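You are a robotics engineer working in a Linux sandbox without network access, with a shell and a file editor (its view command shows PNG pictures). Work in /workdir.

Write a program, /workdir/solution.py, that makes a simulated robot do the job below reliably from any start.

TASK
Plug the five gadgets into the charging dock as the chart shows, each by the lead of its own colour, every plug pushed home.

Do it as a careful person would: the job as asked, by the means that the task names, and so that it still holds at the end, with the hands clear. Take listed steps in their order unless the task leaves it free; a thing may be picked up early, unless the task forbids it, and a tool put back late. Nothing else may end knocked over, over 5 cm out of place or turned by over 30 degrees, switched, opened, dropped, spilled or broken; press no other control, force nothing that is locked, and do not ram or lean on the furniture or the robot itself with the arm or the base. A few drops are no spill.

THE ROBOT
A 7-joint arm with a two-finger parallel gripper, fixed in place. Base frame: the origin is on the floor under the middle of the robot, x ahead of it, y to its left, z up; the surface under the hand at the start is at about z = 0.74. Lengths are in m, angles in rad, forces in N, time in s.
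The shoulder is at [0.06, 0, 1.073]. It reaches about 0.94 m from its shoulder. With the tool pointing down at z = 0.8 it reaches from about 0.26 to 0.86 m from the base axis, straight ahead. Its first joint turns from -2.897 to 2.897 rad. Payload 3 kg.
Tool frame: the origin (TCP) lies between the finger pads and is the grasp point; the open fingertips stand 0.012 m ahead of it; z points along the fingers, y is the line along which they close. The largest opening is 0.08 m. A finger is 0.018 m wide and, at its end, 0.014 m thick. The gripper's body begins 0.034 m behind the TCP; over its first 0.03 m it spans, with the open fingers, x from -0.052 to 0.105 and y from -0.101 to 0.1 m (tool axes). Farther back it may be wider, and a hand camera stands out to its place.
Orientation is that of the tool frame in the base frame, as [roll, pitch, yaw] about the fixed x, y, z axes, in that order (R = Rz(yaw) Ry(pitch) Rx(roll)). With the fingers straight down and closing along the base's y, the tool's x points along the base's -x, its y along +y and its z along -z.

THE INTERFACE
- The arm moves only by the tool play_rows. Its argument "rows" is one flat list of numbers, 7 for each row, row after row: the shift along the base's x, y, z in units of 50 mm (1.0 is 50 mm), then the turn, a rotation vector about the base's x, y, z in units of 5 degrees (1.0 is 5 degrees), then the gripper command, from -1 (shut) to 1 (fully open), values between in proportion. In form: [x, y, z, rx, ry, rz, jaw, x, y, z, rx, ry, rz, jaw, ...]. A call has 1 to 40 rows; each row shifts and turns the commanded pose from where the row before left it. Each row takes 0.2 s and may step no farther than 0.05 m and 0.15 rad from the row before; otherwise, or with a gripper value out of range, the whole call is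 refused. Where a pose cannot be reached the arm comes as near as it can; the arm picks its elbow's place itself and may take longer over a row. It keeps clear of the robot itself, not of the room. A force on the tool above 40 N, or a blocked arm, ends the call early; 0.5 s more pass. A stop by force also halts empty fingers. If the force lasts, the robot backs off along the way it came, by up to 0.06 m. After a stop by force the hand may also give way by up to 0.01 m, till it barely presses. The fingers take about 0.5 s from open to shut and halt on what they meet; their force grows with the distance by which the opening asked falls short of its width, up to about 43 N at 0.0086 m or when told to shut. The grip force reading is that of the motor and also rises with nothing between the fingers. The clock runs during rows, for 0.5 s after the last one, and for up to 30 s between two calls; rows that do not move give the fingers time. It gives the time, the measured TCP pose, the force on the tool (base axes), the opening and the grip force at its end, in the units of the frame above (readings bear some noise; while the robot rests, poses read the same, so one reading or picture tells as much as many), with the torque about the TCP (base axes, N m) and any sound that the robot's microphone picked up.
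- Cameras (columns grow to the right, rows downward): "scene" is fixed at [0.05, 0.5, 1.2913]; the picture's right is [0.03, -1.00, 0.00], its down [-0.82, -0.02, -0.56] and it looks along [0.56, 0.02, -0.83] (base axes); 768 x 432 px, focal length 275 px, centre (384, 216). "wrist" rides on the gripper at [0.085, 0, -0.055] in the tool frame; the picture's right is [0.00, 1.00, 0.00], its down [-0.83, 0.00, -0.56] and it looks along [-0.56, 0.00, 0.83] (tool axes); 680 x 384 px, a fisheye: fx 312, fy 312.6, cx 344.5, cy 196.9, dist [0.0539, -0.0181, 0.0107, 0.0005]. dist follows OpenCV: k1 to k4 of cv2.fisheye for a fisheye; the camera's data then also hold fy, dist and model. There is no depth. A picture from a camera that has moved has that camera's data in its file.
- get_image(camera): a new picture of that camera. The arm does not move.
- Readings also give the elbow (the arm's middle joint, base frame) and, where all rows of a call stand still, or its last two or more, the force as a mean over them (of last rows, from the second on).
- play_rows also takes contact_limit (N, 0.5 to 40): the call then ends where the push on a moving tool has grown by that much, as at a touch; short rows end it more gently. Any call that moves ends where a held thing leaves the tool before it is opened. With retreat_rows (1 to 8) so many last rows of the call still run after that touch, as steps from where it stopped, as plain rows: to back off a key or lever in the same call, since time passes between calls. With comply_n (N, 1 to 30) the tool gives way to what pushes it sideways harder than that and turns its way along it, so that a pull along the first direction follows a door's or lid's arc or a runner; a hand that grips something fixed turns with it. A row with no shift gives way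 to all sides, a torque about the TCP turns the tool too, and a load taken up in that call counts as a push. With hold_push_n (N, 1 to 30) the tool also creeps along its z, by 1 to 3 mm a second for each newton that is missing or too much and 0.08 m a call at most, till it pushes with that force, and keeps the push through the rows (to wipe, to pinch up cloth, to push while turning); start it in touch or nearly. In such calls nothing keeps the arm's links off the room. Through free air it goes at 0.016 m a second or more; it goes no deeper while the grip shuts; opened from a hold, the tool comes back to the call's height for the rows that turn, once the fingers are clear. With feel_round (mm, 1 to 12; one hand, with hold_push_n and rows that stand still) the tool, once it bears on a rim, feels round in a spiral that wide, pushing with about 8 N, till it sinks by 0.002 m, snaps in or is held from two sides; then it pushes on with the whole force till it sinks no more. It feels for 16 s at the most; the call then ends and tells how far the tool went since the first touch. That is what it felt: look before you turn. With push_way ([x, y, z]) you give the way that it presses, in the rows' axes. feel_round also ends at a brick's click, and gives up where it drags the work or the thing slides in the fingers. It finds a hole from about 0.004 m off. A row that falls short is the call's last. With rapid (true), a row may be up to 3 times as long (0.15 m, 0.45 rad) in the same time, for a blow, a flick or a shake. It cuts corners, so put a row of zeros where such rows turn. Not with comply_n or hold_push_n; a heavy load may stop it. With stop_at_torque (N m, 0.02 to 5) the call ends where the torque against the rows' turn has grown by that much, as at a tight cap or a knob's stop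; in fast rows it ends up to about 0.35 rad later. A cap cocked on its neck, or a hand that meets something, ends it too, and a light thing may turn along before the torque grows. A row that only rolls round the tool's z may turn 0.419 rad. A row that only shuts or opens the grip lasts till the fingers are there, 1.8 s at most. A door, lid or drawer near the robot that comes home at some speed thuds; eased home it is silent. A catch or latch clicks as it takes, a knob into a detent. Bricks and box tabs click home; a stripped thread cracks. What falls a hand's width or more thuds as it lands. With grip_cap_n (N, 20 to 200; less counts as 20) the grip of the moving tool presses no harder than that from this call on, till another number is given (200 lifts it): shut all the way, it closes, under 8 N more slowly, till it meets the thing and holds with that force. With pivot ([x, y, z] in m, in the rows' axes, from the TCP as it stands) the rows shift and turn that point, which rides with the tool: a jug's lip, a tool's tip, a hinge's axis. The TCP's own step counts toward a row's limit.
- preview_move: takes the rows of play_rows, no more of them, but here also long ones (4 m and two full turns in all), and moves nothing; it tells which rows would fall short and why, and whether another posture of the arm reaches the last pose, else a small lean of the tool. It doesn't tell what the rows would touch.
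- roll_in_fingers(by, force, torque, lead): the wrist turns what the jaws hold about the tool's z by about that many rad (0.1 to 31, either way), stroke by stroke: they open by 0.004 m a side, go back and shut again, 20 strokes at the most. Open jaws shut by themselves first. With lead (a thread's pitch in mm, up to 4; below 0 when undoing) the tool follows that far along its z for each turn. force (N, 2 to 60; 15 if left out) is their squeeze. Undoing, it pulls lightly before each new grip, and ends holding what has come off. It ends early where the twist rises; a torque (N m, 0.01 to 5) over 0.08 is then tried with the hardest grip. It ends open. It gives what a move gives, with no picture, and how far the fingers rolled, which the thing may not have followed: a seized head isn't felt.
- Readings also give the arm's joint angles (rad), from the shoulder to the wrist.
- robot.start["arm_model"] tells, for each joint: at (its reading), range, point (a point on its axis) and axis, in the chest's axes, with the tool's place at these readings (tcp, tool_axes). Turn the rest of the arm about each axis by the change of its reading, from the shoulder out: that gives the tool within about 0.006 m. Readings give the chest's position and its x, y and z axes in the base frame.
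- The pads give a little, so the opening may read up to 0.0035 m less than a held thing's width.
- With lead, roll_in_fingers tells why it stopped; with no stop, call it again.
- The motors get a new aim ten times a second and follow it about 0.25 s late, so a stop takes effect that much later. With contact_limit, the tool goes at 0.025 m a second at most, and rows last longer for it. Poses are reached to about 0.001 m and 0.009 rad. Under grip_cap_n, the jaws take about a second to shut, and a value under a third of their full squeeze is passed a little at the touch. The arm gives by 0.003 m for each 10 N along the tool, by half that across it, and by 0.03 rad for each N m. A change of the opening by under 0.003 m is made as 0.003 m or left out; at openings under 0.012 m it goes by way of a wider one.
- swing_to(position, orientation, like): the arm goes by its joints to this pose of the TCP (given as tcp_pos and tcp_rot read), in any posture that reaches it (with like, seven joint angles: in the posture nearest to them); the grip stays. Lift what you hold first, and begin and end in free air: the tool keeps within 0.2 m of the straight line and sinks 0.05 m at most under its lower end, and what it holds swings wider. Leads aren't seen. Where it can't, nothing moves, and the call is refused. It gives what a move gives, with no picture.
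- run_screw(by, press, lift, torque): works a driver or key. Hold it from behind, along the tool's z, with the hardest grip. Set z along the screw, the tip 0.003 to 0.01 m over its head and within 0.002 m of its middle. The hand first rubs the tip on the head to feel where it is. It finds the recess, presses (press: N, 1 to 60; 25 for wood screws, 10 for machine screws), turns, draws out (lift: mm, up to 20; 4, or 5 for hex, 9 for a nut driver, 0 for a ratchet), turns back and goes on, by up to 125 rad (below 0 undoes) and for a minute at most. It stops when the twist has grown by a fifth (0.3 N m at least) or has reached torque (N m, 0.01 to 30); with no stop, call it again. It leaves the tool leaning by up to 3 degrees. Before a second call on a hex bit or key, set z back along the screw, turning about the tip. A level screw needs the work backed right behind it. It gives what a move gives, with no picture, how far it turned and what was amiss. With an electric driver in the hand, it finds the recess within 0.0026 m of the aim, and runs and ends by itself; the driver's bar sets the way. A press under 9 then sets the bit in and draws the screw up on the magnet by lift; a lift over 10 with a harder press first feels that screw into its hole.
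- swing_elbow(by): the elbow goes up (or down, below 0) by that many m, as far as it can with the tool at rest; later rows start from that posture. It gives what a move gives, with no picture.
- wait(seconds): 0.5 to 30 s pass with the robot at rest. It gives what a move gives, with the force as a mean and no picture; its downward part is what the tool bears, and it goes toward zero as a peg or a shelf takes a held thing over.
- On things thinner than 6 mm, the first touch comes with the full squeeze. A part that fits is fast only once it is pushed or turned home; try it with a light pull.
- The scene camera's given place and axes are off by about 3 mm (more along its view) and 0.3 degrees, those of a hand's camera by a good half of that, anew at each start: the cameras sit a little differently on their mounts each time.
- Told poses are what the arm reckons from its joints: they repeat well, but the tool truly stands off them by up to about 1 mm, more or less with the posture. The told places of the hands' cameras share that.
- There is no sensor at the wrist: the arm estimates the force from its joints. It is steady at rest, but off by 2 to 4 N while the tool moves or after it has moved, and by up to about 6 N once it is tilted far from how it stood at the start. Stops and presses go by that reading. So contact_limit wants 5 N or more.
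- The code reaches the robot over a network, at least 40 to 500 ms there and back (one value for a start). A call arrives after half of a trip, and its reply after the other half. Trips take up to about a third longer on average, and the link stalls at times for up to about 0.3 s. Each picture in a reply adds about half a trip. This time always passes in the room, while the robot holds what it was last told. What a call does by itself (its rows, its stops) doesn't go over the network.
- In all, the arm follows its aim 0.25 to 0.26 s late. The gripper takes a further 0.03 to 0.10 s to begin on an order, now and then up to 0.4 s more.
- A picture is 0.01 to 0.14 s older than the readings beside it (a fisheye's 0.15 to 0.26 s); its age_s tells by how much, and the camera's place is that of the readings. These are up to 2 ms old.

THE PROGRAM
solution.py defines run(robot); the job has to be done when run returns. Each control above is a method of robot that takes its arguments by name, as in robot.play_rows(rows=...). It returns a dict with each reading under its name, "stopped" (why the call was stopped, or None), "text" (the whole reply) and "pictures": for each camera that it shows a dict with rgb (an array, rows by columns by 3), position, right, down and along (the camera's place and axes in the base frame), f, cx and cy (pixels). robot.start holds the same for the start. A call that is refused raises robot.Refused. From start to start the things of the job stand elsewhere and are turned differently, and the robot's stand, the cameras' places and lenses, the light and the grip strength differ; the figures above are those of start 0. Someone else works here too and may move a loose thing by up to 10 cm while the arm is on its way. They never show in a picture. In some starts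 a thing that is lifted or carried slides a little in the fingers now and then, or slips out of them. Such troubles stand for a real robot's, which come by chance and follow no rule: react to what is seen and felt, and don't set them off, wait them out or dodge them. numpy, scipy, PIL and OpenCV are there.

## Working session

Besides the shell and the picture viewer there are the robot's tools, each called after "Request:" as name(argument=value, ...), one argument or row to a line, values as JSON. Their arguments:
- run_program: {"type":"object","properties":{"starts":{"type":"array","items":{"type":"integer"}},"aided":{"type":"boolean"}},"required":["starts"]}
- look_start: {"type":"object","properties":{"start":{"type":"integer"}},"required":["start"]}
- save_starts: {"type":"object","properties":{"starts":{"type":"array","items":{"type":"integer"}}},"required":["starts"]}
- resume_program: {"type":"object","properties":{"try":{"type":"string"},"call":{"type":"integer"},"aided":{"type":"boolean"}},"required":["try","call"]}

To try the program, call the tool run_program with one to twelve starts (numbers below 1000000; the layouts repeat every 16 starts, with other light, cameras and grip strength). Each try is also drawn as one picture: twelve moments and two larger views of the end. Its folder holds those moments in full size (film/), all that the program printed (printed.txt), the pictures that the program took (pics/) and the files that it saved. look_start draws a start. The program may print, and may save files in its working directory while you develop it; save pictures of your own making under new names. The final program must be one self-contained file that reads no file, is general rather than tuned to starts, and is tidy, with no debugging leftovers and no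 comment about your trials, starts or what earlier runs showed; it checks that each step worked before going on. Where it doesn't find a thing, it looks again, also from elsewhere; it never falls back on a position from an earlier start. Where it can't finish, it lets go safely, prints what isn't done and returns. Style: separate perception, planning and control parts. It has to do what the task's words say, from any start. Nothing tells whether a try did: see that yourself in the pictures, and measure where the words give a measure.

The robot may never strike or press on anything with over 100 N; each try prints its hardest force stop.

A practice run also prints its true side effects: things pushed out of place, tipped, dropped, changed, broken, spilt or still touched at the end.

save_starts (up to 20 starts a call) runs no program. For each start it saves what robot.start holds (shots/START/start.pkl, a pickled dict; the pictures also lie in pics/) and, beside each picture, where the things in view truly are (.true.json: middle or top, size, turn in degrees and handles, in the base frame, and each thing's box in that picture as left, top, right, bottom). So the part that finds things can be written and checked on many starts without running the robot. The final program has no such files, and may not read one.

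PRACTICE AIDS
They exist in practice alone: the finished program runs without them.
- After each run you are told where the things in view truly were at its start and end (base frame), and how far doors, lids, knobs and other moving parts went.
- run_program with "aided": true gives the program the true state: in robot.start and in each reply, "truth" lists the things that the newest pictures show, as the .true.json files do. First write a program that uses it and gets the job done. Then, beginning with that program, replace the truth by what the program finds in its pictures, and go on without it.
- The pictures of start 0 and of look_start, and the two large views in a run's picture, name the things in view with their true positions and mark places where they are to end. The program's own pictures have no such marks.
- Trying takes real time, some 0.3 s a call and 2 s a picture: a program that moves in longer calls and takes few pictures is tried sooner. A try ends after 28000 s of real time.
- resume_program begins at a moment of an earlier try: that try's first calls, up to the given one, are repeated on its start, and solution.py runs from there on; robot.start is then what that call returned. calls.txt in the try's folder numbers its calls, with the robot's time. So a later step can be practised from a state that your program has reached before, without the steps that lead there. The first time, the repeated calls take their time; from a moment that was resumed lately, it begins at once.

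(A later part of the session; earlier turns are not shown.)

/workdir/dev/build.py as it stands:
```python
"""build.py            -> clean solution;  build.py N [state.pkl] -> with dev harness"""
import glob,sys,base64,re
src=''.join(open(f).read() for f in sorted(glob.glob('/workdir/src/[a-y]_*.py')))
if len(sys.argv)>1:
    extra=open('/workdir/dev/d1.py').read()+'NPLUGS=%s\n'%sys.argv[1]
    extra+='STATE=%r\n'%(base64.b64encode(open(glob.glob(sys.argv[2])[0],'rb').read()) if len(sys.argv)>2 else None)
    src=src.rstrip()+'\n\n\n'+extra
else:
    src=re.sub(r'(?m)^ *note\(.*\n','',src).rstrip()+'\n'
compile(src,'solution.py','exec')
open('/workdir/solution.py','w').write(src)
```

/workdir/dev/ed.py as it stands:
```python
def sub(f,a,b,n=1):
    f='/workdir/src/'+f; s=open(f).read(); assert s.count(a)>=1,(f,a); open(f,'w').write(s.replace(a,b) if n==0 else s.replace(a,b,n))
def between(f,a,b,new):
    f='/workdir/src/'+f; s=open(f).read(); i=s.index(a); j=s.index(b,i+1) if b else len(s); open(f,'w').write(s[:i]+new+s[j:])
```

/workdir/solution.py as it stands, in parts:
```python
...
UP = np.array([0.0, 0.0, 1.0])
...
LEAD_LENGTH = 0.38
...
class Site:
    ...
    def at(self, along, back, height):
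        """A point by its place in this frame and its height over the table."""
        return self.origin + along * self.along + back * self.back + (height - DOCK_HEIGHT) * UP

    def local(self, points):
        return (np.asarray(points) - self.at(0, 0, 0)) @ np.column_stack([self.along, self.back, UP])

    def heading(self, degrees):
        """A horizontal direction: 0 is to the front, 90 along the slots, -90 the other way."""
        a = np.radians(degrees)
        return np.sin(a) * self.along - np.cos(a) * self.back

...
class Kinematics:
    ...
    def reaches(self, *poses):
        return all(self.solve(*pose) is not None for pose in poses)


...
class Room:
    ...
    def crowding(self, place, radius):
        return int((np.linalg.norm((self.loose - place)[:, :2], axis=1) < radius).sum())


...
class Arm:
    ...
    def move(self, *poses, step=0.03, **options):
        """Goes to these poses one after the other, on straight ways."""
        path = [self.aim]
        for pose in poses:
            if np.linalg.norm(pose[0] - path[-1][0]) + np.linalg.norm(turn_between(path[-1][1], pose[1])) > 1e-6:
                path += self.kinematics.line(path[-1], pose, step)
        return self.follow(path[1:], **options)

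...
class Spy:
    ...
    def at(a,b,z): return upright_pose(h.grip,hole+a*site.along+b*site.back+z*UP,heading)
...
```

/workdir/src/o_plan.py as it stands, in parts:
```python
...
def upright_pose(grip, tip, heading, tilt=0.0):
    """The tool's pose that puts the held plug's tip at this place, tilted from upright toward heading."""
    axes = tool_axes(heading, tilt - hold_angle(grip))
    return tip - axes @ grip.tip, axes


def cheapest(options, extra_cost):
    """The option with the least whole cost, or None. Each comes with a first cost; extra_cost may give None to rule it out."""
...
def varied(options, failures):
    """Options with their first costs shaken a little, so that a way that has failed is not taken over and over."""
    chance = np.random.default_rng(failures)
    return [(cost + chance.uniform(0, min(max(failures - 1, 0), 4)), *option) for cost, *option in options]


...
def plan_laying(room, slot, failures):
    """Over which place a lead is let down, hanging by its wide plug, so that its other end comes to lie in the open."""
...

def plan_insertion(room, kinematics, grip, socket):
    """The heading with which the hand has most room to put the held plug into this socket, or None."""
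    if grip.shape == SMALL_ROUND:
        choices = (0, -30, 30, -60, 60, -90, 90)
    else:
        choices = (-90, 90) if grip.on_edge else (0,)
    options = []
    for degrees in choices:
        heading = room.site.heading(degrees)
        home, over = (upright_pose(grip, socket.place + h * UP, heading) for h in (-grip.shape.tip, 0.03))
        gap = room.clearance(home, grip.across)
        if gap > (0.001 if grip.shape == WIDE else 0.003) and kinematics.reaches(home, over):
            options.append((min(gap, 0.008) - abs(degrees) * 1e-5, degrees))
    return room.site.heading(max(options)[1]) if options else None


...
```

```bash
            held, place = pivoted(grip, share * turn_by), site.at(along, DOCK_TOP[2], DOCK_HEIGHT - 0.009)
            position, axes = upright_pose(held, place, site.back, tilt)
            poses.append((position - ((held.carried(position, axes).parts()[2] - place) @ site.back).max() * site.back, axes))
        return poses

    def extra_cost(budget, along):
        poses = stroke(along)[::4]
        if min(room.clearance(p, grip.across) for p in poses) > 0.002 and kinematics.reaches(*poses):
            return room.crowding(site.at(along, -0.05, 0), 0.02) / 20
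        return None

    now = site.local(pose[0])[0]
    best = cheapest([(abs(along - now) / 0.03, along) for along in np.arange(-0.07, 0.071, 0.01)], extra_cost)
    return best and stroke(*best)


def plan_put_down(room, kinematics, grip, pose, anchor, failures):
    """Where to let go of a held plug so that it comes to lie in the open: the tool's pose, or None."""
    plug, angle = grip.carried(*pose), hold_angle(grip)

    def release(place, heading):
        axes = tool_axes(heading * np.sign(angle), np.clip(90 * np.sign(angle) - angle, -25, 40))
        lowest = min((np.vstack(grip.parts() + [FINGER_ENDS]) @ axes[2]))
        return place - (axes @ grip.centre) * (1, 1, 0) + (0.002 - lowest) * UP, axes

    def extra_cost(budget, place, heading):
        pose = release(place, heading)
        cost = room.crowding(place, 0.035) / 5 + abs(room.site.local(place)[1] + 0.15) / 0.015
        return cost if cost < budget and room.clearance(pose, 0.04) > 0.005 and kinematics.reaches(pose) else None

    spot = cheapest(varied(work_spots(room, plug.centre, pose[1][:, 0] * np.sign(angle), anchor), failures), extra_cost)
    return spot and release(*spot)


def plan_laying(room, slot, failures):
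    """Over which place a lead is let down, hanging by its wide plug, so that its other end comes to lie in the open."""
    site = room.site
    along = site.local(slot)[0]

    def extra_cost(budget, aside):
        return sum(room.crowding(site.at(along + aside * share, back, 0), 0.04) for share, back in ((1, -0.16), (0.7, -0.1))) / 100

    options = [(abs(aside - 0.05) / 0.05, aside) for aside in np.arange(-0.12, 0.121, 0.03)]
    return site.at(along + cheapest(varied(options, failures), extra_cost)[0], -0.2, 0)


'''
open('/workdir/src/o_plan.py','w').write(head+tail)
E
cat > /workdir/src/t_skills.py <<'E'
class Handling:
    """Takes one plug from the table into its socket."""

    def __init__(self, arm, bench, views, colour, socket, anchor, failures):
        self.arm, self.kinematics, self.bench, self.views = arm, arm.kinematics, bench, views
        self.room, self.table = Room(bench, clutter(views, bench)), bench.site.table
        self.colour, self.socket, self.anchor, self.failures = colour, socket, anchor, failures
        self.grip = None                                    # the held plug, in the tool's frame
        self.doubt = np.array([0.0007, 0.0005, 0.04])       # how well that is known: across, along, angle

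    def plug_in(self, plug):
        """Puts in a plug that lies on the table or, without one, pulls out the seated one and lays its lead anew."""
        try:
            if plug:
                self.take(plug)
                self.stand_up()
            else:
                self.pull_out()
            if self.socket.shape == WIDE and self.anchor is None:
                self.lay_out_lead()
            self.insert()
        except Setback as setback:
            note("SETBACK", setback)
            self.give_up()
            raise

    def give_up(self):
        """Lays down in the open whatever is held, and leaves the hand open and raised."""
        arm = self.arm
        arm.aim = arm.pose
        if self.grip is not None and arm.opening > 0.002:
            arm.shift(0.015 * UP, step=0.005, grip_cap_n=200)
            pose = plan_put_down(self.room, self.kinematics, self.grip, arm.pose, self.anchor, self.failures)
            route = pose and self.route_to(raised(pose, 0.012))
            if route and arm.move(*route, contact_limit=12):
                arm.move(pose, step=0.004, contact_limit=6)
        self.let_go(max(0.024, arm.opening + 0.006))

    # -- moving and feeling ---------------------------------------------------------------------------

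    def route_to(self, goal):
        """A way for the held plug: low over the table's front, but over the cords near the dock."""
        near_dock = max(self.bench.site.local(position)[1] for position in (self.arm.position, goal[0])) > -0.07
        height = OVER_THE_CORDS - 0.07 * (self.anchor is None) if near_dock else 0.045
        return plan_route(self.room, self.kinematics, self.arm.aim, goal, self.grip.across, height, self.grip)

    def carry(self, *route):
        """Takes the held plug along a way, and gives up if its cord holds it back."""
        if not self.arm.move(*route, contact_limit=12):
            raise Setback("the plug was held up on its way")
        if self.arm.opening < 0.003:
            raise Setback("the plug slipped out of the fingers")

    def carry_to(self, goal):
        route = self.route_to(goal)
        if route is None:
            raise Setback("there is no free way for the plug")
        self.carry(*route)

    def touch(self, way):
        """Moves the tool this way till it touches."""
        if self.arm.shift(way, step=0.004, contact_limit=5):
            raise Setback("nothing was touched")

    def sits_square(self):
        """Tells from the opening whether the pads bear on two faces of the plug, and takes note which."""
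        ways = [replace(self.grip, on_edge=way) for way in ways_to_lie(self.grip.shape)]
        self.grip = min(ways, key=lambda way: abs(way.across - self.arm.held_width))
        return abs(self.grip.across - self.arm.held_width) < (0.0012 if self.grip.shape == SMALL_ROUND else 0.0009)

    def check_grip(self):
        if not self.sits_square():
            raise Setback("the plug is not square between the fingers")

    def see_shoulder(self, view, reach=0.011):
        shoulder = Shoulder(view, self.arm.pose, self.colour, self.grip, reach)
        if shoulder.ray is None:
            raise Setback("the plug is not seen in the fingers")
        return shoulder

    def let_go(self, opening):
        """Takes the load off the fingers, opens them and draws them straight up."""
        arm = self.arm
        arm.move(arm.pose)
        arm.jaws(opening)
        self.grip = None
        arm.shift(0.035 * UP, step=0.007)

    # -- taking ---------------------------------------------------------------------------------------

    def take(self, plug):
        """Ends with the plug held squarely by its rear end, its tip toward the camera."""
        arm = self.arm
        plug = self.look_closely(plug, self.choose_grasp(plug))
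        grasp = self.choose_grasp(plug)
        self.come_down(grasp)
        for last_try in (False, False, True):
            self.shut_on(plug)
            if arm.opening < 0.003:
                raise Setback("the fingers missed the plug")
            if not 0 < hold_angle(self.grip) < 100 or arm.position[2] > grasp.pose[0][2] + 0.002:
                raise Setback("the plug has to be laid elsewhere first")
            self.check_grip()
            view = arm.look()
            self.grip = slid(self.grip, along=-self.see_shoulder(view, 0.032).miss(self.grip))
            off = (fingers_round(self.grip.carried(*arm.pose), arm.axes[:, 0], tool_lean(arm.axes))[0] - arm.position) @ level(arm.axes[:, 0])
            note("along", off)
            if -0.005 < off < 0.0025:
                self.grip = centred(view, arm.pose, self.colour, self.grip)
                note("grip", self.grip)
                return
            goal = (arm.aim[0] + off * level(arm.axes[:, 0]), arm.aim[1])
            if last_try or self.room.clearance(goal, grasp.opening) < 0.002:
                raise Setback("the plug is not held by its rear end")
            plug, self.grip = self.grip.carried(*arm.pose), None
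            arm.jaws(plug.shape.diagonal + PLAY)
            arm.move(goal, step=0.004)

    def choose_grasp(self, plug):
        grasp = plan_grasp(self.room, self.kinematics, plug, self.failures)
        if grasp is None and self.anchor is None:
            self.tow(plug)
            raise Setback("the plug had to be drawn out into the open first")
        if grasp is None:
            raise OutOfReach("the hand has no room round the plug")
        return grasp

    def go_over(self, pose, opening):
        arm = self.arm
        arm.set_jaws(opening)
        near = np.linalg.norm(pose[0] - arm.aim[0]) + 0.1 * np.linalg.norm(turn_between(arm.aim[1], pose[1])) < 0.04
        route = plan_route(self.room, self.kinematics, arm.aim, pose, opening, 0.0 if near else OVER_THE_CORDS)
        if route is None or not arm.move(*route):
            raise Setback("the hand did not get over the plug")

    def look_closely(self, plug, grasp):
        """Brings the hand over the plug and looks at it and at what lies round it."""
        over = raised(grasp.pose, HOVER)
        first = plan_second_look(self.room, self.kinematics, plug, over)
        self.go_over(first or over, 0.05)
        views = [self.arm.look()]
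        if first:
            self.arm.move(over)
            views.append(self.arm.look())
        plug = refit_lying(views, self.bench, self.colour, plug)
        note("over", plug, tool_lean(self.arm.axes), grasp.opening)
        if plug.misfit > WORST_MISFIT:
            raise Setback("the plug is no longer where it was")
        steepest = min(views, key=lambda view: unit(plug.centre - view.place)[2])
        self.room.renew(plug.centre, 0.05, clutter([steepest], self.bench))
        return plug

    def come_down(self, grasp):
        """Lowers the open fingers to the table. What keeps them well above it is swept aside."""
        arm = self.arm
        self.go_over(raised(grasp.pose, HOVER), grasp.opening)
        arm.move(raised(grasp.pose, 0.025), step=0.008)
        for limit in (7, 12):
            arm.move(grasp.pose, step=0.005, contact_limit=limit)
            note("down", arm.position[2] - grasp.pose[0][2], tool_lean(arm.axes), grasp.opening)
            if arm.position[2] < grasp.pose[0][2] + 0.0012:
                return
        if arm.position[2] > grasp.pose[0][2] + 0.0045:
            if self.room.clearance(arm.pose, grasp.opening + 0.025) > 0.002:
                arm.jaws(grasp.opening + 0.025)
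            raise Setback("the fingers did not get down to the table")

    def shut_on(self, plug):
        """Shuts the fingers; they bring the plug into line."""
        arm = self.arm
        arm.jaws(0)
        middle = plug.centre - ((plug.centre - arm.position) @ arm.axes[:, 1]) * arm.axes[:, 1]
        heading = arm.axes[:, 0] * np.sign(level(arm.axes[:, 0]) @ plug.axis)
        self.grip = lying(plug.shape, middle, heading, plug.bottom, plug.on_edge, plug.pitch).seen_from(*arm.pose)
        self.sits_square()
        self.grip.centre += (self.grip.height - plug.height) / 2 * arm.axes[2]
        note("shut", self.grip, arm.opening, arm.squeeze)

    def tow(self, plug):
        """Gets a plug out of a corner by its cord."""
        arm, cord = self.arm, follow_cord(self.views, self.bench, self.colour, plug)
        tow = plan_tow(self.room, self.kinematics, plug, cord, self.failures)
        if tow is None:
            raise Setback("the hand has no room round the plug or its cord")
        grasp, goal = tow
        note("tow", self.bench.site.local(grasp.pose[0]) * 1000, self.bench.site.local(goal[0]) * 1000, len(cord))
        self.come_down(grasp)
        arm.jaws(0)
        note("cord", arm.opening)
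        route = plan_route(self.room, self.kinematics, arm.aim, goal, 0.004, 0.04)
        if route and arm.opening > 0.001:
            arm.move(*route, contact_limit=8)

    def pull_out(self):
        """Takes the seated wide plug by its rear end and pulls it out of the dock."""
        arm, heading = self.arm, self.bench.site.heading(0)
        self.bench.forget(self.socket)
        self.room = Room(self.bench, self.room.loose)
        grip = next((grip for grip in map(wide_grip, range(20, -1, -4)) if plan_insertion(self.room, self.kinematics, grip, self.socket) is not None), None)
        home = upright_pose(grip, self.socket.place - WIDE.tip * UP, heading)
        try:
            self.go_over(raised(home, HOVER), 0.022)
            if not arm.move(home, step=0.005, contact_limit=8):
                raise Setback("the fingers did not get round the seated plug")
        except Setback:
            self.bench.seated.append(self.socket)
            raise
        arm.jaws(0)
        self.grip = grip
        note("pull", arm.opening)
        arm.shift(0.025 * UP, step=0.003)
        note("pulled", arm.force, arm.opening)
        self.check_grip()

    # -- turning it in the fingers --------------------------------------------------------------------

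    def stand_up(self):
        """Turns the plug in the fingers till the hand can put it upright into its socket."""
        for turns in range(4):
            wanted = best_hold_angle(self.room, self.kinematics, self.grip, self.socket, turns > 0)
            if wanted is None:
                raise Setback("the hand has no room at the socket")
            turn_by = wanted - hold_angle(self.grip)
            if turn_by == 0:
                return
            if hold_angle(self.grip) > STEEPEST_PROP:
                self.turn_at_the_dock(turn_by)
                turn_by = 0
            spot = plan_prop(self.room, self.kinematics, self.grip, self.arm.pose, self.anchor, turn_by)
            if spot is None:
                raise Setback("there is no room to turn the plug")
            if turn_by:
                self.turn_on_the_table(*spot, turn_by)
            self.measure_grip(*spot)
        raise Setback("the plug would not turn in the fingers")

    def turn_at_the_dock(self, turn_by):
        """Presses the plug's tip on the dock's front and, with a light grip, moves the hand up and on."""
        arm, back = self.arm, self.bench.site.back
        stroke = plan_wall_stroke(self.room, self.kinematics, self.grip, arm.pose, turn_by)
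        if stroke is None:
            raise Setback("there is no room to turn the plug")
        self.carry_to((stroke[0][0] - 0.008 * back, stroke[0][1]))
        free = arm.force
        self.touch(0.016 * back)
        wall = (arm.position - stroke[0][0]) @ back
        note("wall", wall, arm.force - free)
        arm.rest(3, grip_cap_n=20)
        arm.follow([(position + (wall + press) * back, axes) for (position, axes), press in zip(stroke, np.linspace(0.002, 0.0007, len(stroke)))], contact_limit=25)
        note("walled", arm.force - free, arm.stopped)
        arm.shift(-0.006 * back, grip_cap_n=200)
        self.grip = pivoted(self.grip, turn_by)
        self.check_grip()

    def turn_on_the_table(self, place, heading, turn_by):
        """Presses the plug's tip on the table and, with a light grip, moves the hand on over it."""
        arm, tilt = self.arm, prop_tilt(turn_by)
        self.carry_to(raised(upright_pose(self.grip, place, heading, tilt), 0.012))
        free = arm.force[2]
        self.touch(-0.024 * UP)
        note("touch", self.grip.carried(*arm.pose).bottom - self.table)
        arm.rest(3, grip_cap_n=20)
        lever, tilts = np.linalg.norm(self.grip.tip - self.grip.hold) + 0.003, np.radians(np.linspace(tilt, tilt + turn_by, 4))
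        steps = lever * (np.outer(-np.diff(np.sin(tilts)), heading) + np.outer(np.diff(np.cos(tilts)), UP))
        for step in steps + 0.0005 * np.sign(tilt) * heading:
            for _ in range(4):
                if (missing := PROP_FORCE - (arm.force[2] - free)) > 2:
                    arm.shift(-missing / 3000 * UP, step=0.002)
            arm.shift(step, step=0.002)
            note("stroked", arm.force - free * UP)
        arm.shift(0.014 * UP, step=0.008, grip_cap_n=200)
        self.grip = pivoted(self.grip, turn_by)
        self.check_grip()

    def measure_grip(self, place, heading):
        """Finds out how the plug sits now: by two touches on the table, with the hand leaning either way, and by a look."""
        arm, touches = self.arm, []
        for tilt in FEEL_ANGLES:
            over = raised(upright_pose(self.grip, place, heading, tilt), 0.012)
            if np.linalg.norm(over[0] - arm.position) > 0.05:
                self.carry_to(over)
            arm.move(over)
            self.touch(-0.024 * UP)
            touches.append(arm.pose)
            arm.shift(0.01 * UP)
        view = arm.look()
        shoulder = self.see_shoulder(view)

        def errors(grip):
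            first, second = (grip.carried(*pose).bottom for pose in touches)
            return shoulder.miss(grip) / 0.00015, (first - second) / 0.0003, (second - self.table) / 0.0008

        note("expected", self.grip)
        self.grip = centred(view, arm.pose, self.colour, fit_grip(self.grip, (0.0015, 0.002, 0.2), errors))
        note("pivoted", self.grip, arm.opening, np.array(errors(self.grip)) + 1e-9)
        if np.linalg.norm(errors(self.grip)) > 4:
            raise Setback("it is not clear how the plug sits in the fingers")

    # -- putting it in --------------------------------------------------------------------------------

    def lay_out_lead(self):
        """Lifts the lead clear of the others and lets it down again with its small plug in the open."""
        arm, heading = self.arm, self.bench.site.heading(0)
        place = plan_laying(self.room, self.socket.place, self.failures)
        hanging, landed = (upright_pose(self.grip, place + height * UP, heading) for height in (LEAD_LENGTH, LEAD_LENGTH - 0.12))
        self.carry(raised(arm.aim, 0.06))
        arm.move((arm.aim[0] + (hanging[0] - arm.aim[0]) * (0.4, 0.4, 1), arm.aim[1]), hanging, step=0.02)
        arm.straighten()
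        arm.rest(5)
        note("hanging", self.bench.site.local(place) * 1000)
        arm.move(landed, upright_pose(self.grip, self.socket.place + 0.17 * UP, heading), step=0.015)
        note("laid")

    def insert(self):
        arm, site, socket = self.arm, self.bench.site, self.socket
        heading = plan_insertion(self.room, self.kinematics, self.grip, socket)
        if heading is None:
            raise Setback("the hand has no room at the socket")
        self.carry_to(upright_pose(self.grip, socket.place + 0.04 * UP, heading))
        view = arm.look()
        shoulder = self.see_shoulder(view)
        found = find_hole(view, socket.place, site, socket.shape.hole, 0.003 if socket.shape == WIDE else 0.006)
        note("hover", shoulder.miss(self.grip), found and found[1], arm.joints)
        if abs(shoulder.miss(self.grip)) > 0.0008:
            self.doubt = np.array([0.0015, 0.005, 0.06])
        self.grip = fit_grip(self.grip, self.doubt, lambda grip: shoulder.miss(grip) / 0.00015)
        touched, free = self.touch_beside(heading)
        self.grip, hole = locate_hole(self.grip, self.doubt, shoulder, touched, socket, found and (view, found[0]))
        note("grip", self.grip, "hole", site.local(hole) - site.local(socket.place))
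        self.tap_in(hole, heading, free)
        self.let_go(0.022 if socket.shape == WIDE else 0.028)
        note("after")

    def touch_beside(self, heading):
        """Touches the top next to the hole, on its other side if something lies there. Gives the pose, and the force when free."""
        arm, site, place, touches = self.arm, self.bench.site, self.socket.place, []
        beside = 0.008 * site.back if self.socket.shape == WIDE else -0.0115 * np.sign(site.local(place)[0] + 0.01) * site.along
        for side in (1, -1, 0.9):
            arm.move(upright_pose(self.grip, place + side * beside + 0.007 * UP, heading), step=0.01)
            free = arm.force[2]
            self.touch(-0.013 * UP)
            touches.append((-self.depth_in(place), arm.pose, free))
            note("touch", touches[-1][0], arm.force[2] - free)
            if touches[-1][0] < 0.0012:
                break
            arm.shift(0.004 * UP)
        return min(touches, key=lambda touch: touch[0])[1:]

    def depth_in(self, hole):
        return hole[2] - self.grip.carried(*self.arm.pose).bottom

    def tap_in(self, hole, heading, free):
        """Taps round the hole's likeliest place till the tip goes in, and pushes it home."""
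        arm, plane = self.arm, np.array([np.cross(UP, heading), heading])
        window, mouth = ((0.0005, 0.0007), 0.0023) if self.socket.shape == WIDE else ((0.0008, 0.0009), 0.0011)
        search, stray, snaps = TapSearch(window, (0.0005, 0.0004 + self.doubt[0])), np.zeros(2), arm.snaps

        def lower(offset, height):
            """Comes down at this offset from the hole; gives the offset that the tip has in fact."""
            pose = upright_pose(self.grip, hole + (offset - stray) @ plane, heading)
            up = (arm.aim[0] + (pose[0][2] + 0.004 - arm.aim[0][2]) * UP, arm.aim[1])
            arm.move(up, raised(pose, 0.004), step=0.006)
            arm.move(raised(pose, height), step=0.002)
            return plane @ (self.grip.carried(*arm.pose).tip - hole)

        stray = lower(np.zeros(2), 0.001)
        for _ in range(16):
            aim = search.next()
            offset = lower(aim, -0.003)
            if self.depth_in(hole) > 0.0004:
                arm.shift(-0.003 * UP, step=0.002)
            note("tap", aim, offset, self.depth_in(hole), arm.force[2] - free)
            if self.depth_in(hole) > mouth and self.push_home(hole, free, snaps):
                return
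            search.missed(offset)
            stray = stray + 0.6 * (offset - aim)
        raise Setback("the plug did not find the hole")

    def push_home(self, hole, free, snaps):
        """Pushes straight down till the plug snaps in; False if it is not in the hole after all.

        Where it sticks, it is rocked about its tip, first the way it gave."""
        arm, column, length = self.arm, self.arm.position, self.grip.shape.tip
        rocks, side, last = iter((5, -10, 14, -18, 9)), None, 0.0
        for _ in range(40):
            depth, push = self.depth_in(hole), arm.force[2] - free
            note("push", depth, push, arm.snaps > snaps, arm.position - column, arm.force)
            if depth > length + 0.004:
                break
            if (arm.snaps > snaps and push > 15) or (push > 29 and depth > length - 0.001):
                note("home", depth, push, arm.snaps > snaps)
                return True
            if push > 29 or (push > 17 and depth < last + 0.0003 and depth < length - 0.004):
                note("JAM", depth, push, (arm.position - column) @ arm.axes[:, :2])
                if side and depth < 0.0025:
                    return False
                if (angle := next(rocks, None)) is None:
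                    break
                side = side or np.copysign(1, (column - arm.position) @ level(arm.axes[:, 0]))
                swing, tip = turn(np.radians(side * angle) * arm.axes[:, 1]), self.grip.carried(*arm.pose).tip
                arm.move((tip + swing @ (arm.position - tip) - 0.004 * UP, swing @ arm.aim[1]), step=0.001)
                column = arm.position
            else:
                arm.shift(0.5 * (column - arm.position) * (1, 1, 0) - np.clip((33 - push) / 4000, 0.0015, 0.004) * UP, step=0.002)
            last = depth
        raise Setback("the plug would not go home")


E
cat > m8.py <<'E'
from ed import *
sub('s_arm.py','''class Arm:''','''class OutOfReach(Setback):
    """The loose end of a lead lies where the hand cannot take it."""


class Arm:''')
sub('s_arm.py','''        return self.opening + 0.00105''','''        return self.opening + 2.55e-5 * self.squeeze''')
sub('g_grip.py','''touched, guess, sighting):''','''touched, socket, sighting):''')
sub('g_grip.py','''    def model(x):
        return slid(grip, *(x[:3] * spread)), guess + 0.0007 * x[3:]''','''    play = np.array([0.0007] * 3 if socket.shape == WIDE else [0.0012, 0.0012, 0.0007])      # a gadget stands loosely

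    def model(x):
        return slid(grip, *(x[:3] * spread)), socket.place + play * x[3:]''')
sub('o_plan.py','''def fingers_at(''','''def wide_grip(angle):
    """A wide plug that is held by its rear end, at this angle in the fingers."""
    axes = turn([0, np.radians(angle - 90), 0]) @ np.diag([1.0, -1.0, -1.0])
    return Plug(WIDE, np.array([-0.003, 0.0, 0.004]) + HOLD_BEHIND * axes[:, 0], axes)


def fingers_at(''')
sub('a_head.py','''    def _box(''','''    def forget(self, socket):
        self.seated = [seated for seated in self.seated if np.linalg.norm(socket.place - seated.place) > 0.005]

    def _box(''')
between('u_job.py','    def leads_to_do','    def stand_clear','''    def leads_to_do(self):
        """The leads still worth trying; low gadgets come first, so that the hand has room at them."""
        colours = sorted(self.bench.sockets, key=lambda colour: self.bench.sockets[colour].place[2])
        return [colour for colour in colours if self.open_ends(colour) and self.failures[colour] < TRIES]

    def next_plug(self, views):
        """The colour and the pose of the plug to take next, or None.

        A lead that is half done comes first; its plug is None if it is not seen. Then comes one that lies on top, in the open."""
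        room, kinematics, options = Room(self.bench, clutter(views, self.bench)), self.arm.kinematics, []
        for rank, colour in enumerate(self.leads_to_do()):
            ends, failures = self.open_ends(colour), self.failures[colour]
            found = find_plugs(views, self.bench, colour, [end.shape for end in ends])
            plug = found.get(ends[0].shape)
            if len(ends) == 1 and failures < PATIENCE:
                return colour, plug
            if plug:
                cramped = Grasp.of(plug, TAKE_LEAN).trouble(room, kinematics, 3) is None
                cost = 1.5 * crossings_over(views, self.bench, colour, plug) + cramped + 0.4 * failures + 0.01 * rank
                options.append((cost, colour, plug))
        return min(options, key=lambda option: option[0])[1:] if options else None

    # -- doing ----------------------------------------------------------------------------------------

    def plug_in_next(self):
        views = self.look_over(TABLE_VIEWS)
        choice = self.next_plug(views)
        if choice is None or choice[1] is None:
            views += self.look_over(SPARE_TABLE_VIEWS)
            choice = self.next_plug(views)
        if choice is None:
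            self.failures.update(self.leads_to_do() * 3)
            return
        colour, plug = choice
        note("next", colour, plug)
        try:
            try:
                self.handle(views, colour, plug)
            except OutOfReach:
                self.handle(views, colour, None)
        except Setback:
            self.failures[colour] += 1

    def handle(self, views, colour, plug):
        """Puts in this plug; without one, the lead is laid out anew."""
        socket, other = self.ends(colour)[::1 if plug is None or plug.shape == WIDE else -1]
        anchor = other.place if self.bench.is_taken(other) else None
        self.failures[colour] += plug is None
        Handling(self.arm, self.bench, views, colour, socket, anchor, self.failures[colour]).plug_in(plug)
        self.bench.seated.append(socket)

    def plug_in_all(self):
        while self.leads_to_do():
            self.plug_in_next()
        self.look_over(CHECK_VIEWS)

''')
sub('u_job.py','self.tries = ','self.failures = ')
sub('u_job.py','''TRIES = 7                                                                   # for each plug''','''TRIES = 12                      # setbacks after which a lead is given up
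PATIENCE = 6                    # setbacks after which a lead that is half done no longer comes first''')
s=open('d1.py').read()
s=s.replace("    if a[0]=='JAM': DEV['job'].robot.get_image(camera='wrist')","    if a[0] in ('JAM','after','walled','wall','laid'): DEV['job'].robot.get_image(camera='wrist')\n    if a[0] in ('hanging',): DEV['job'].robot.get_image(camera='scene')")
open('d1.py','w').write(s)
E
python3 m8.py; cat > t27.py <<'E'
from lib import *
import _all,time
_all.note=lambda *a:None
b,k=fake(1); room=Room(b); s=b.site
g=wide_grip(20); print(hold_angle(g),g.axes,mkgrip('W',20,[0,0,0]).axes)
for lay in (1,3,13,15):
  b,k=fake(lay); room=Room(b); s=b.site
  for lean in (25,12,0):
    pl=lying(SMALL_FLAT,s.at(-0.03,-0.09,0),s.heading(50),s.table); gr=Grasp.of(pl,lean); grip=pl.seen_from(*gr.pose)
    t=time.time(); w=best_hold_angle(room,k,grip,b.sockets['green'],False); st=plan_wall_stroke(room,k,grip,gr.pose,w-hold_angle(grip))
    r=st and plan_route(room,k,gr.pose,(st[0][0]-0.008*s.back,st[0][1]),0.012,0.19,grip)
    print(lay,lean,hold_angle(grip),w,st and [(np.round(s.local(p[0])*1000),round(tool_lean(p[1]))) for p in st[::8]],r and s.local(r[0][0])[2],round(time.time()-t,1))
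  g=wide_grip(20); pl=plan_laying(room,s.slot(1),0); print([k.solve(*upright_pose(g,pl+h*UP,s.heading(0))) for h in (0.38,0.26)])
E
python3 t27.py
```

```text
20.000000000000004 [[ 0.342   0.      0.9397]
 [ 0.     -1.      0.    ]
 [ 0.9397  0.     -0.342 ]] [[ 0.342   0.      0.9397]
 [ 0.     -1.      0.    ]
 [ 0.9397  0.     -0.342 ]]
1 25 65.0 26 [(array([-30., -55.,  42.]), 10), (array([-30., -48.,  58.]), 16)] 0.18999999999999995 0.1
1 12 78.00000000000001 26 [(array([-30., -52.,  40.]), -3), (array([-30., -47.,  58.]), 16)] 0.18999999999999995 0.1
1 0 90.0 26 [(array([-40., -61.,  35.]), -4), (array([-40., -55.,  57.]), 16)] 0.18999999999999995 0.1
[array([ 1.2293, -0.5992,  0.012 ,  2.5227, -0.1828,  0.9105,  0.5447]), array([ 1.222 , -0.4595, -0.0058,  2.735 , -0.2755,  0.564 ,  0.6418])]
3 25 65.0 26 [(array([-30., -55.,  42.]), 10), (array([-30., -48.,  58.]), 16)] 0.18999999999999995 0.1
3 12 78.00000000000001 26 [(array([-30., -52.,  40.]), -3), (array([-30., -47.,  58.]), 16)] 0.18999999999999995 0.1
3 0 90.0 26 [(array([-40., -61.,  35.]), -4), (array([-40., -55.,  57.]), 16)] 0.18999999999999995 0.1
[array([ 1.0488, -0.3486, -0.0038,  2.3252, -0.121 ,  0.8302,  0.326 ]), array([ 1.047 , -0.2088, -0.0168,  2.5142, -0.1798,  0.5034,  0.3875])]
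13 25 65.0 26 [(array([-30., -55.,  42.]), 10), (array([-30., -48.,  58.]), 16)] 0.18999999999999995 0.1
13 12 78.00000000000001 26 [(array([-30., -52.,  40.]), -3), (array([-30., -47.,  58.]), 16)] 0.18999999999999995 0.1
13 0 90.0 26 [(array([-40., -61.,  35.]), -4), (array([-40., -55.,  57.]), 16)] 0.18999999999999995 0.1
[array([ 0.6967, -0.924 , -0.0058,  2.7272,  0.0323,  0.9908, -0.1061]), array([ 0.5445, -0.8212,  0.1894,  2.9769,  0.2816,  0.645 , -0.2842])]
15 25 65.0 26 [(array([-30., -55.,  42.]), 10), (array([-30., -48.,  58.]), 16)] 0.18999999999999995 0.1
15 12 78.00000000000001 26 [(array([-30., -52.,  40.]), -3), (array([-30., -47.,  58.]), 16)] 0.18999999999999995 0.1
15 0 90.0 26 [(array([-40., -61.,  35.]), -4), (array([-40., -55.,  57.]), 16)] 0.18999999999999995 0.1
[array([-0.2057, -0.7787, -0.0104,  2.6478,  0.0814,  0.9323, -0.2514]), array([-0.1985, -0.6458, -0.005 ,  2.8837,  0.1231,  0.5647, -0.2955])]
```

```bash
cd /workdir/dev; cat > m9.py <<'E'
from ed import *
between('o_plan.py','def plan_laying','def plan_insertion','''def plan_laying(room, kinematics, grip, slot, failures):
    """Poses that let a lead down, hanging by its wide plug, so that its other end comes to lie in the open. Or None."""
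    site = room.site
    along = site.local(slot)[0]

    def way(aside, back):
        return [upright_pose(grip, site.at(along + aside, back, height), site.heading(0), 25) for height in (LEAD_LENGTH, LEAD_LENGTH - 0.12)]

    def extra_cost(budget, aside, back):
        cost = sum(room.crowding(site.at(along + aside * share, back * share, 0), 0.04) for share in (0.8, 0.5)) / 100
        return cost if cost < budget and kinematics.reaches(*way(aside, back)) else None

    options = [(abs(aside - 0.05) / 0.05 + (back + 0.2) / 0.02, aside, back)
               for aside in np.arange(-0.12, 0.121, 0.03) for back in (-0.2, -0.18, -0.16)]
    best = cheapest(varied(options, failures), extra_cost)
    return best and way(*best)


''')
sub('t_skills.py','''        arm, heading = self.arm, self.bench.site.heading(0)
        place = plan_laying(self.room, self.socket.place, self.failures)
        hanging, landed = (upright_pose(self.grip, place + height * UP, heading) for height in (LEAD_LENGTH, LEAD_LENGTH - 0.12))
''','''        arm, heading = self.arm, self.bench.site.heading(0)
        way = plan_laying(self.room, self.kinematics, self.grip, self.socket.place, self.failures)
        if way is None:
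            return
        hanging, landed = way
''')
sub('t_skills.py','self.bench.site.local(place) * 1000)\n        arm.move(landed','self.bench.site.local(hanging[0]) * 1000)\n        arm.move(landed')
E
python3 m9.py; python3 build.py 4; python3 -m pyflakes ../solution.py 2>&1 | head
```

```text
python3.13: No module named pyflakes
```

Request:
run_program(
  starts=[17,18,19,23,24,25,26,29,31,20],
  aided=true,
)

```text
start 17: the program ran to its end; ended at 482 s after 219 calls; force stops 0; side effects: none; picture: runs/043_start17/film.png
truly, at the start (base frame, m): red lead middle [0.186, 0.747, 0.742]; wide red plug middle [0.228, 0.639, 0.744], turned 38.0 degrees; small red plug middle [0.264, 0.661, 0.745], turned -67.0 degrees; green lead middle [0.431, 0.282, 0.742]; wide green plug middle [0.339, 0.352, 0.744], turned -104.0 degrees; small green plug middle [0.371, 0.379, 0.744], turned 130.0 degrees; blue lead middle [0.108, 0.561, 0.742]; wide blue plug middle [0.192, 0.481, 0.744], turned 50.0 degrees; small blue plug middle [0.214, 0.517, 0.744], turned -34.0 degrees; pink lead middle [0.074, 0.668, 0.742]; wide pink plug middle [0.155, 0.586, 0.744], turned 48.0 degrees; small pink plug middle [0.178, 0.621, 0.744], turned -36.0 degrees; yellow lead middle [0.532, 0.332, 0.742]; wide yellow plug middle [0.45, 0.413, 0.744], turned 35.0 degrees; small yellow plug middle [0.486, 0.436, 0.744], turned 117.0 degrees; pocket torch middle [0.533, 0.482, 0.804], turned -45.0 degrees
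truly, at the end (base frame, m): red lead middle [0.186, 0.747, 0.742]; wide red plug middle [0.228, 0.639, 0.744], turned 38.0 degrees; small red plug middle [0.264, 0.661, 0.745], turned -67.0 degrees; green lead middle [0.388, 0.589, 0.821]; wide green plug middle [0.319, 0.585, 0.786], turned 46.0 degrees; small green plug middle [0.368, 0.648, 0.846], turned 43.0 degrees; blue lead middle [0.36, 0.541, 0.809]; wide blue plug middle [0.367, 0.537, 0.786], turned 45.0 degrees; small blue plug middle [0.27, 0.42, 0.751], turned 124.0 degrees; pink lead middle [0.074, 0.668, 0.742]; wide pink plug middle [0.155, 0.586, 0.744], turned 48.0 degrees; small pink plug middle [0.178, 0.621, 0.744], turned -36.0 degrees; yellow lead middle [0.532, 0.332, 0.742]; wide yellow plug middle [0.45, 0.413, 0.744], turned 35.0 degrees; small yellow plug middle [0.486, 0.436, 0.744], turned 117.0 degrees; music player middle [0.423, 0.592, 0.798], turned -45.0 degrees
Stopped: dev limit
Not done: the wide red plug is not in its socket.
Not done: the small red plug is not in its socket.
Not done: the small blue plug is not in its socket.
Not done: the wide pink plug is not in its socket.
Not done: the small pink plug is not in its socket.
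Not done: the wide yellow plug is not in its socket.
Not done: the small yellow plug is not in its socket.
seated 3 attempts 5

start 18: the simulator could not run this start; take another

start 19: the simulator could not run this start; take another

start 23: the program ran to its end; ended at 593 s after 235 calls; force stops 0; side effects: none; picture: runs/043_start23/film.png
truly, at the start (base frame, m): red lead middle [0.309, 0.646, 0.742]; wide red plug middle [0.388, 0.561, 0.744], turned 60.0 degrees; small red plug middle [0.413, 0.595, 0.745], turned -45.0 degrees; green lead middle [0.536, 0.199, 0.742]; wide green plug middle [0.483, 0.302, 0.744], turned -129.0 degrees; small green plug middle [0.524, 0.313, 0.744], turned 105.0 degrees; blue lead middle [0.265, 0.483, 0.742]; wide blue plug middle [0.361, 0.417, 0.744], turned 59.0 degrees; small blue plug middle [0.376, 0.456, 0.744], turned -25.0 degrees; pink lead middle [0.21, 0.621, 0.742]; wide pink plug middle [0.293, 0.54, 0.744], turned 50.0 degrees; small pink plug middle [0.315, 0.575, 0.744], turned -35.0 degrees; yellow lead middle [0.694, 0.266, 0.742]; wide yellow plug middle [0.603, 0.338, 0.744], turned 42.0 degrees; small yellow plug middle [0.636, 0.364, 0.744], turned 124.0 degrees
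truly, at the end (base frame, m): red lead middle [0.309, 0.646, 0.742]; wide red plug middle [0.388, 0.561, 0.744], turned 60.0 degrees; small red plug middle [0.413, 0.595, 0.745], turned -45.0 degrees; green lead middle [0.532, 0.519, 0.827]; wide green plug middle [0.46, 0.514, 0.785], turned 44.0 degrees; small green plug middle [0.508, 0.577, 0.846], turned 44.0 degrees; blue lead middle [0.265, 0.483, 0.742]; wide blue plug middle [0.361, 0.417, 0.744], turned 59.0 degrees; small blue plug middle [0.376, 0.456, 0.744], turned -25.0 degrees; pink lead middle [0.536, 0.379, 0.757]; wide pink plug middle [0.556, 0.418, 0.786], turned 45.0 degrees; small pink plug middle [0.446, 0.318, 0.748], turned -123.0 degrees; yellow lead middle [0.694, 0.266, 0.742]; wide yellow plug middle [0.603, 0.338, 0.744], turned -5.0 degrees; small yellow plug middle [0.636, 0.364, 0.744], turned 124.0 degrees; hand warmer middle [0.619, 0.467, 0.797], turned -45.0 degrees
Stopped: dev limit
Not done: the wide red plug is not in its socket.
Not done: the small red plug is not in its socket.
Not done: the wide blue plug is not in its socket.
Not done: the small blue plug is not in its socket.
Not done: the small pink plug is not in its socket.
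Not done: the wide yellow plug is not in its socket.
Not done: the small yellow plug is not in its socket.
seated 3 attempts 5

start 24: the program ran to its end; ended at 456 s after 206 calls; force stops 0; side effects: none; picture: runs/043_start24/film.png
truly, at the start (base frame, m): red lead middle [0.261, 0.497, 0.742]; wide red plug middle [0.356, 0.429, 0.744], turned -75.0 degrees; small red plug middle [0.373, 0.469, 0.745], turned -53.0 degrees; green lead middle [0.563, 0.221, 0.742]; wide green plug middle [0.463, 0.282, 0.744], turned -98.0 degrees; small green plug middle [0.492, 0.312, 0.744], turned 136.0 degrees; blue lead middle [0.21, 0.566, 0.744]; wide blue plug middle [0.256, 0.454, 0.745], turned 119.0 degrees; small blue plug middle [0.284, 0.485, 0.744], turned 119.0 degrees; pink lead middle [0.214, 0.638, 0.743]; wide pink plug middle [0.279, 0.547, 0.744], turned -82.0 degrees; small pink plug middle [0.309, 0.57, 0.744], turned -90.0 degrees; yellow lead middle [0.736, 0.286, 0.742]; wide yellow plug middle [0.626, 0.323, 0.744], turned 62.0 degrees; small yellow plug middle [0.648, 0.359, 0.744], turned 144.0 degrees; music player middle [0.564, 0.522, 0.798], turned -45.0 degrees
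truly, at the end (base frame, m): red lead middle [0.261, 0.497, 0.742]; wide red plug middle [0.356, 0.429, 0.744], turned -75.0 degrees; small red plug middle [0.373, 0.469, 0.745], turned -53.0 degrees; green lead middle [0.537, 0.546, 0.856]; wide green plug middle [0.46, 0.514, 0.786], turned 45.0 degrees; small green plug middle [0.509, 0.576, 0.846], turned 45.0 degrees; blue lead middle [0.21, 0.566, 0.744]; wide blue plug middle [0.256, 0.454, 0.745], turned 119.0 degrees; small blue plug middle [0.284, 0.485, 0.744], turned 119.0 degrees; pink lead middle [0.214, 0.638, 0.743]; wide pink plug middle [0.279, 0.547, 0.744], turned -82.0 degrees; small pink plug middle [0.309, 0.57, 0.744], turned -90.0 degrees; yellow lead middle [0.49, 0.33, 0.746]; wide yellow plug middle [0.404, 0.358, 0.749], turned -15.0 degrees; small yellow plug middle [0.619, 0.397, 0.744], turned 46.0 degrees; music player middle [0.564, 0.522, 0.798], turned -45.0 degrees
truly, parts that move: red gift box inner wall turns from 90 (shut) to 0 (open) degrees: 0 at the start, 0 to 0 on the way, 0 at the end
Stopped: dev limit
Not done: the wide red plug is not in its socket.
Not done: the small red plug is not in its socket.
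Not done: the wide blue plug is not in its socket.
Not done: the small blue plug is not in its socket.
Not done: the wide pink plug is not in its socket.
Not done: the small pink plug is not in its socket.
Not done: the wide yellow plug is not in its socket.
Not done: the small yellow plug is not in its socket.
seated 2 attempts 5

start 25: the program ran to its end; ended at 571 s after 264 calls; force stops 0; side effects: none; picture: runs/043_start25/film.png
truly, at the start (base frame, m): red lead middle [0.299, 0.721, 0.742]; wide red plug middle [0.373, 0.631, 0.744], turned 132.0 degrees; small red plug middle [0.399, 0.663, 0.745], turned -44.0 degrees; green lead middle [0.54, 0.349, 0.743]; wide green plug middle [0.432, 0.376, 0.744], turned -58.0 degrees; small green plug middle [0.444, 0.416, 0.744], turned 165.0 degrees; blue lead middle [0.14, 0.629, 0.742]; wide blue plug middle [0.236, 0.565, 0.744], turned 46.0 degrees; small blue plug middle [0.251, 0.604, 0.744], turned -9.0 degrees; pink lead middle [0.325, 0.606, 0.742]; wide pink plug middle [0.362, 0.497, 0.744], turned 47.0 degrees; small pink plug middle [0.398, 0.518, 0.744], turned -62.0 degrees; yellow lead middle [0.631, 0.288, 0.742]; wide yellow plug middle [0.534, 0.35, 0.744], turned 107.0 degrees; small yellow plug middle [0.563, 0.38, 0.744], turned 131.0 degrees
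truly, at the end (base frame, m): red lead middle [0.299, 0.721, 0.742]; wide red plug middle [0.373, 0.631, 0.744], turned 132.0 degrees; small red plug middle [0.399, 0.663, 0.745], turned -44.0 degrees; green lead middle [0.519, 0.653, 0.833]; wide green plug middle [0.46, 0.585, 0.785], turned 44.0 degrees; small green plug middle [0.508, 0.648, 0.846], turned 47.0 degrees; blue lead middle [0.504, 0.566, 0.801]; wide blue plug middle [0.509, 0.537, 0.785], turned 45.0 degrees; small blue plug middle [0.463, 0.436, 0.751], turned 150.0 degrees; pink lead middle [0.325, 0.607, 0.742]; wide pink plug middle [0.362, 0.497, 0.744], turned -10.0 degrees; small pink plug middle [0.398, 0.518, 0.744], turned -62.0 degrees; yellow lead middle [0.631, 0.288, 0.742]; wide yellow plug middle [0.534, 0.35, 0.744], turned 94.0 degrees; small yellow plug middle [0.563, 0.38, 0.744], turned 138.0 degrees; music player middle [0.564, 0.593, 0.798], turned -45.0 degrees
Stopped: dev limit
Not done: the wide red plug is not in its socket.
Not done: the small red plug is not in its socket.
Not done: the small blue plug is not in its socket.
Not done: the wide pink plug is not in its socket.
Not done: the small pink plug is not in its socket.
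Not done: the wide yellow plug is not in its socket.
Not done: the small yellow plug is not in its socket.
seated 3 attempts 5

start 26: the program ran to its end; ended at 479 s after 224 calls; force stops 0; side effects: none; picture: runs/043_start26/film.png
truly, at the start (base frame, m): red lead middle [0.222, 0.541, 0.744]; wide red plug middle [0.223, 0.428, 0.744], turned -73.0 degrees; small red plug middle [0.25, 0.46, 0.745], turned 0.0 degrees; green lead middle [0.352, 0.223, 0.742]; wide green plug middle [0.276, 0.311, 0.744], turned -114.0 degrees; small green plug middle [0.312, 0.331, 0.744], turned 119.0 degrees; blue lead middle [0.073, 0.571, 0.742]; wide blue plug middle [0.114, 0.463, 0.744], turned 0.0 degrees; small blue plug middle [0.149, 0.486, 0.744], turned -58.0 degrees; pink lead middle [0.114, 0.632, 0.742]; wide pink plug middle [0.173, 0.532, 0.744], turned 10.0 degrees; small pink plug middle [0.204, 0.561, 0.744], turned -166.0 degrees; yellow lead middle [0.484, 0.257, 0.742]; wide yellow plug middle [0.371, 0.281, 0.744], turned 68.0 degrees; small yellow plug middle [0.388, 0.32, 0.744], turned 150.0 degrees; pocket speaker middle [0.368, 0.577, 0.79], turned -45.0 degrees
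truly, at the end (base frame, m): red lead middle [0.222, 0.541, 0.743]; wide red plug middle [0.223, 0.428, 0.744], turned -97.0 degrees; small red plug middle [0.25, 0.46, 0.745], turned 11.0 degrees; green lead middle [0.289, 0.266, 0.743]; wide green plug middle [0.245, 0.376, 0.746], turned -67.0 degrees; small green plug middle [0.316, 0.379, 0.744], turned 30.0 degrees; blue lead middle [0.374, 0.505, 0.801]; wide blue plug middle [0.367, 0.466, 0.785], turned 45.0 degrees; small blue plug middle [0.303, 0.39, 0.751], turned 148.0 degrees; pink lead middle [0.468, 0.435, 0.834]; wide pink plug middle [0.415, 0.418, 0.786], turned 45.0 degrees; small pink plug middle [0.477, 0.468, 0.859], turned -135.0 degrees; yellow lead middle [0.484, 0.257, 0.742]; wide yellow plug middle [0.371, 0.281, 0.744], turned 119.0 degrees; small yellow plug middle [0.389, 0.32, 0.744], turned 144.0 degrees; music player middle [0.423, 0.522, 0.798], turned -45.0 degrees
Stopped: dev limit
Not done: the wide red plug is not in its socket.
Not done: the small red plug is not in its socket.
Not done: the wide green plug is not in its socket.
Not done: the small green plug is not in its socket.
Not done: the small blue plug is not in its socket.
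Not done: the wide yellow plug is not in its socket.
Not done: the small yellow plug is not in its socket.
seated 3 attempts 5

start 29: the simulator could not run this start; take another

start 31: the simulator could not run this start; take another

start 20: the program ran to its end; ended at 495 s after 228 calls; force stops 0; side effects: none; picture: runs/043_start20/film.png
truly, at the start (base frame, m): red lead middle [0.171, 0.742, 0.742]; wide red plug middle [0.228, 0.641, 0.744], turned 46.0 degrees; small red plug middle [0.26, 0.668, 0.745], turned -59.0 degrees; green lead middle [0.426, 0.286, 0.742]; wide green plug middle [0.317, 0.326, 0.744], turned -45.0 degrees; small green plug middle [0.339, 0.362, 0.744], turned 152.0 degrees; blue lead middle [0.009, 0.631, 0.743]; wide blue plug middle [0.087, 0.544, 0.744], turned -56.0 degrees; small blue plug middle [0.111, 0.579, 0.744], turned 143.0 degrees; pink lead middle [0.13, 0.564, 0.742]; wide pink plug middle [0.22, 0.491, 0.744], turned -25.0 degrees; small pink plug middle [0.239, 0.528, 0.744], turned -28.0 degrees; yellow lead middle [0.505, 0.304, 0.742]; wide yellow plug middle [0.405, 0.362, 0.744], turned 152.0 degrees; small yellow plug middle [0.434, 0.393, 0.744], turned 130.0 degrees; pocket torch middle [0.533, 0.482, 0.804], turned -45.0 degrees
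truly, at the end (base frame, m): red lead middle [0.171, 0.742, 0.742]; wide red plug middle [0.228, 0.641, 0.744], turned 46.0 degrees; small red plug middle [0.26, 0.668, 0.745], turned -59.0 degrees; green lead middle [0.341, 0.624, 0.828]; wide green plug middle [0.319, 0.585, 0.785], turned 44.0 degrees; small green plug middle [0.368, 0.648, 0.846], turned 45.0 degrees; blue lead middle [0.116, 0.455, 0.735]; wide blue plug middle [0.261, 0.435, 0.744], turned 145.0 degrees; small blue plug middle [0.163, 0.554, 0.744], turned -157.0 degrees; pink lead middle [0.129, 0.563, 0.742]; wide pink plug middle [0.219, 0.491, 0.744], turned 131.0 degrees; small pink plug middle [0.238, 0.529, 0.744], turned -55.0 degrees; yellow lead middle [0.438, 0.496, 0.8]; wide yellow plug middle [0.391, 0.513, 0.785], turned 45.0 degrees; small yellow plug middle [0.336, 0.415, 0.75], turned -36.0 degrees; music player middle [0.423, 0.592, 0.798], turned -45.0 degrees
Stopped: dev limit
Not done: the wide red plug is not in its socket.
Not done: the small red plug is not in its socket.
Not done: the wide blue plug is not in its socket.
Not done: the small blue plug is not in its socket.
Not done: the wide pink plug is not in its socket.
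Not done: the small pink plug is not in its socket.
Not done: the small yellow plug is not in its socket.
seated 3 attempts 5
```

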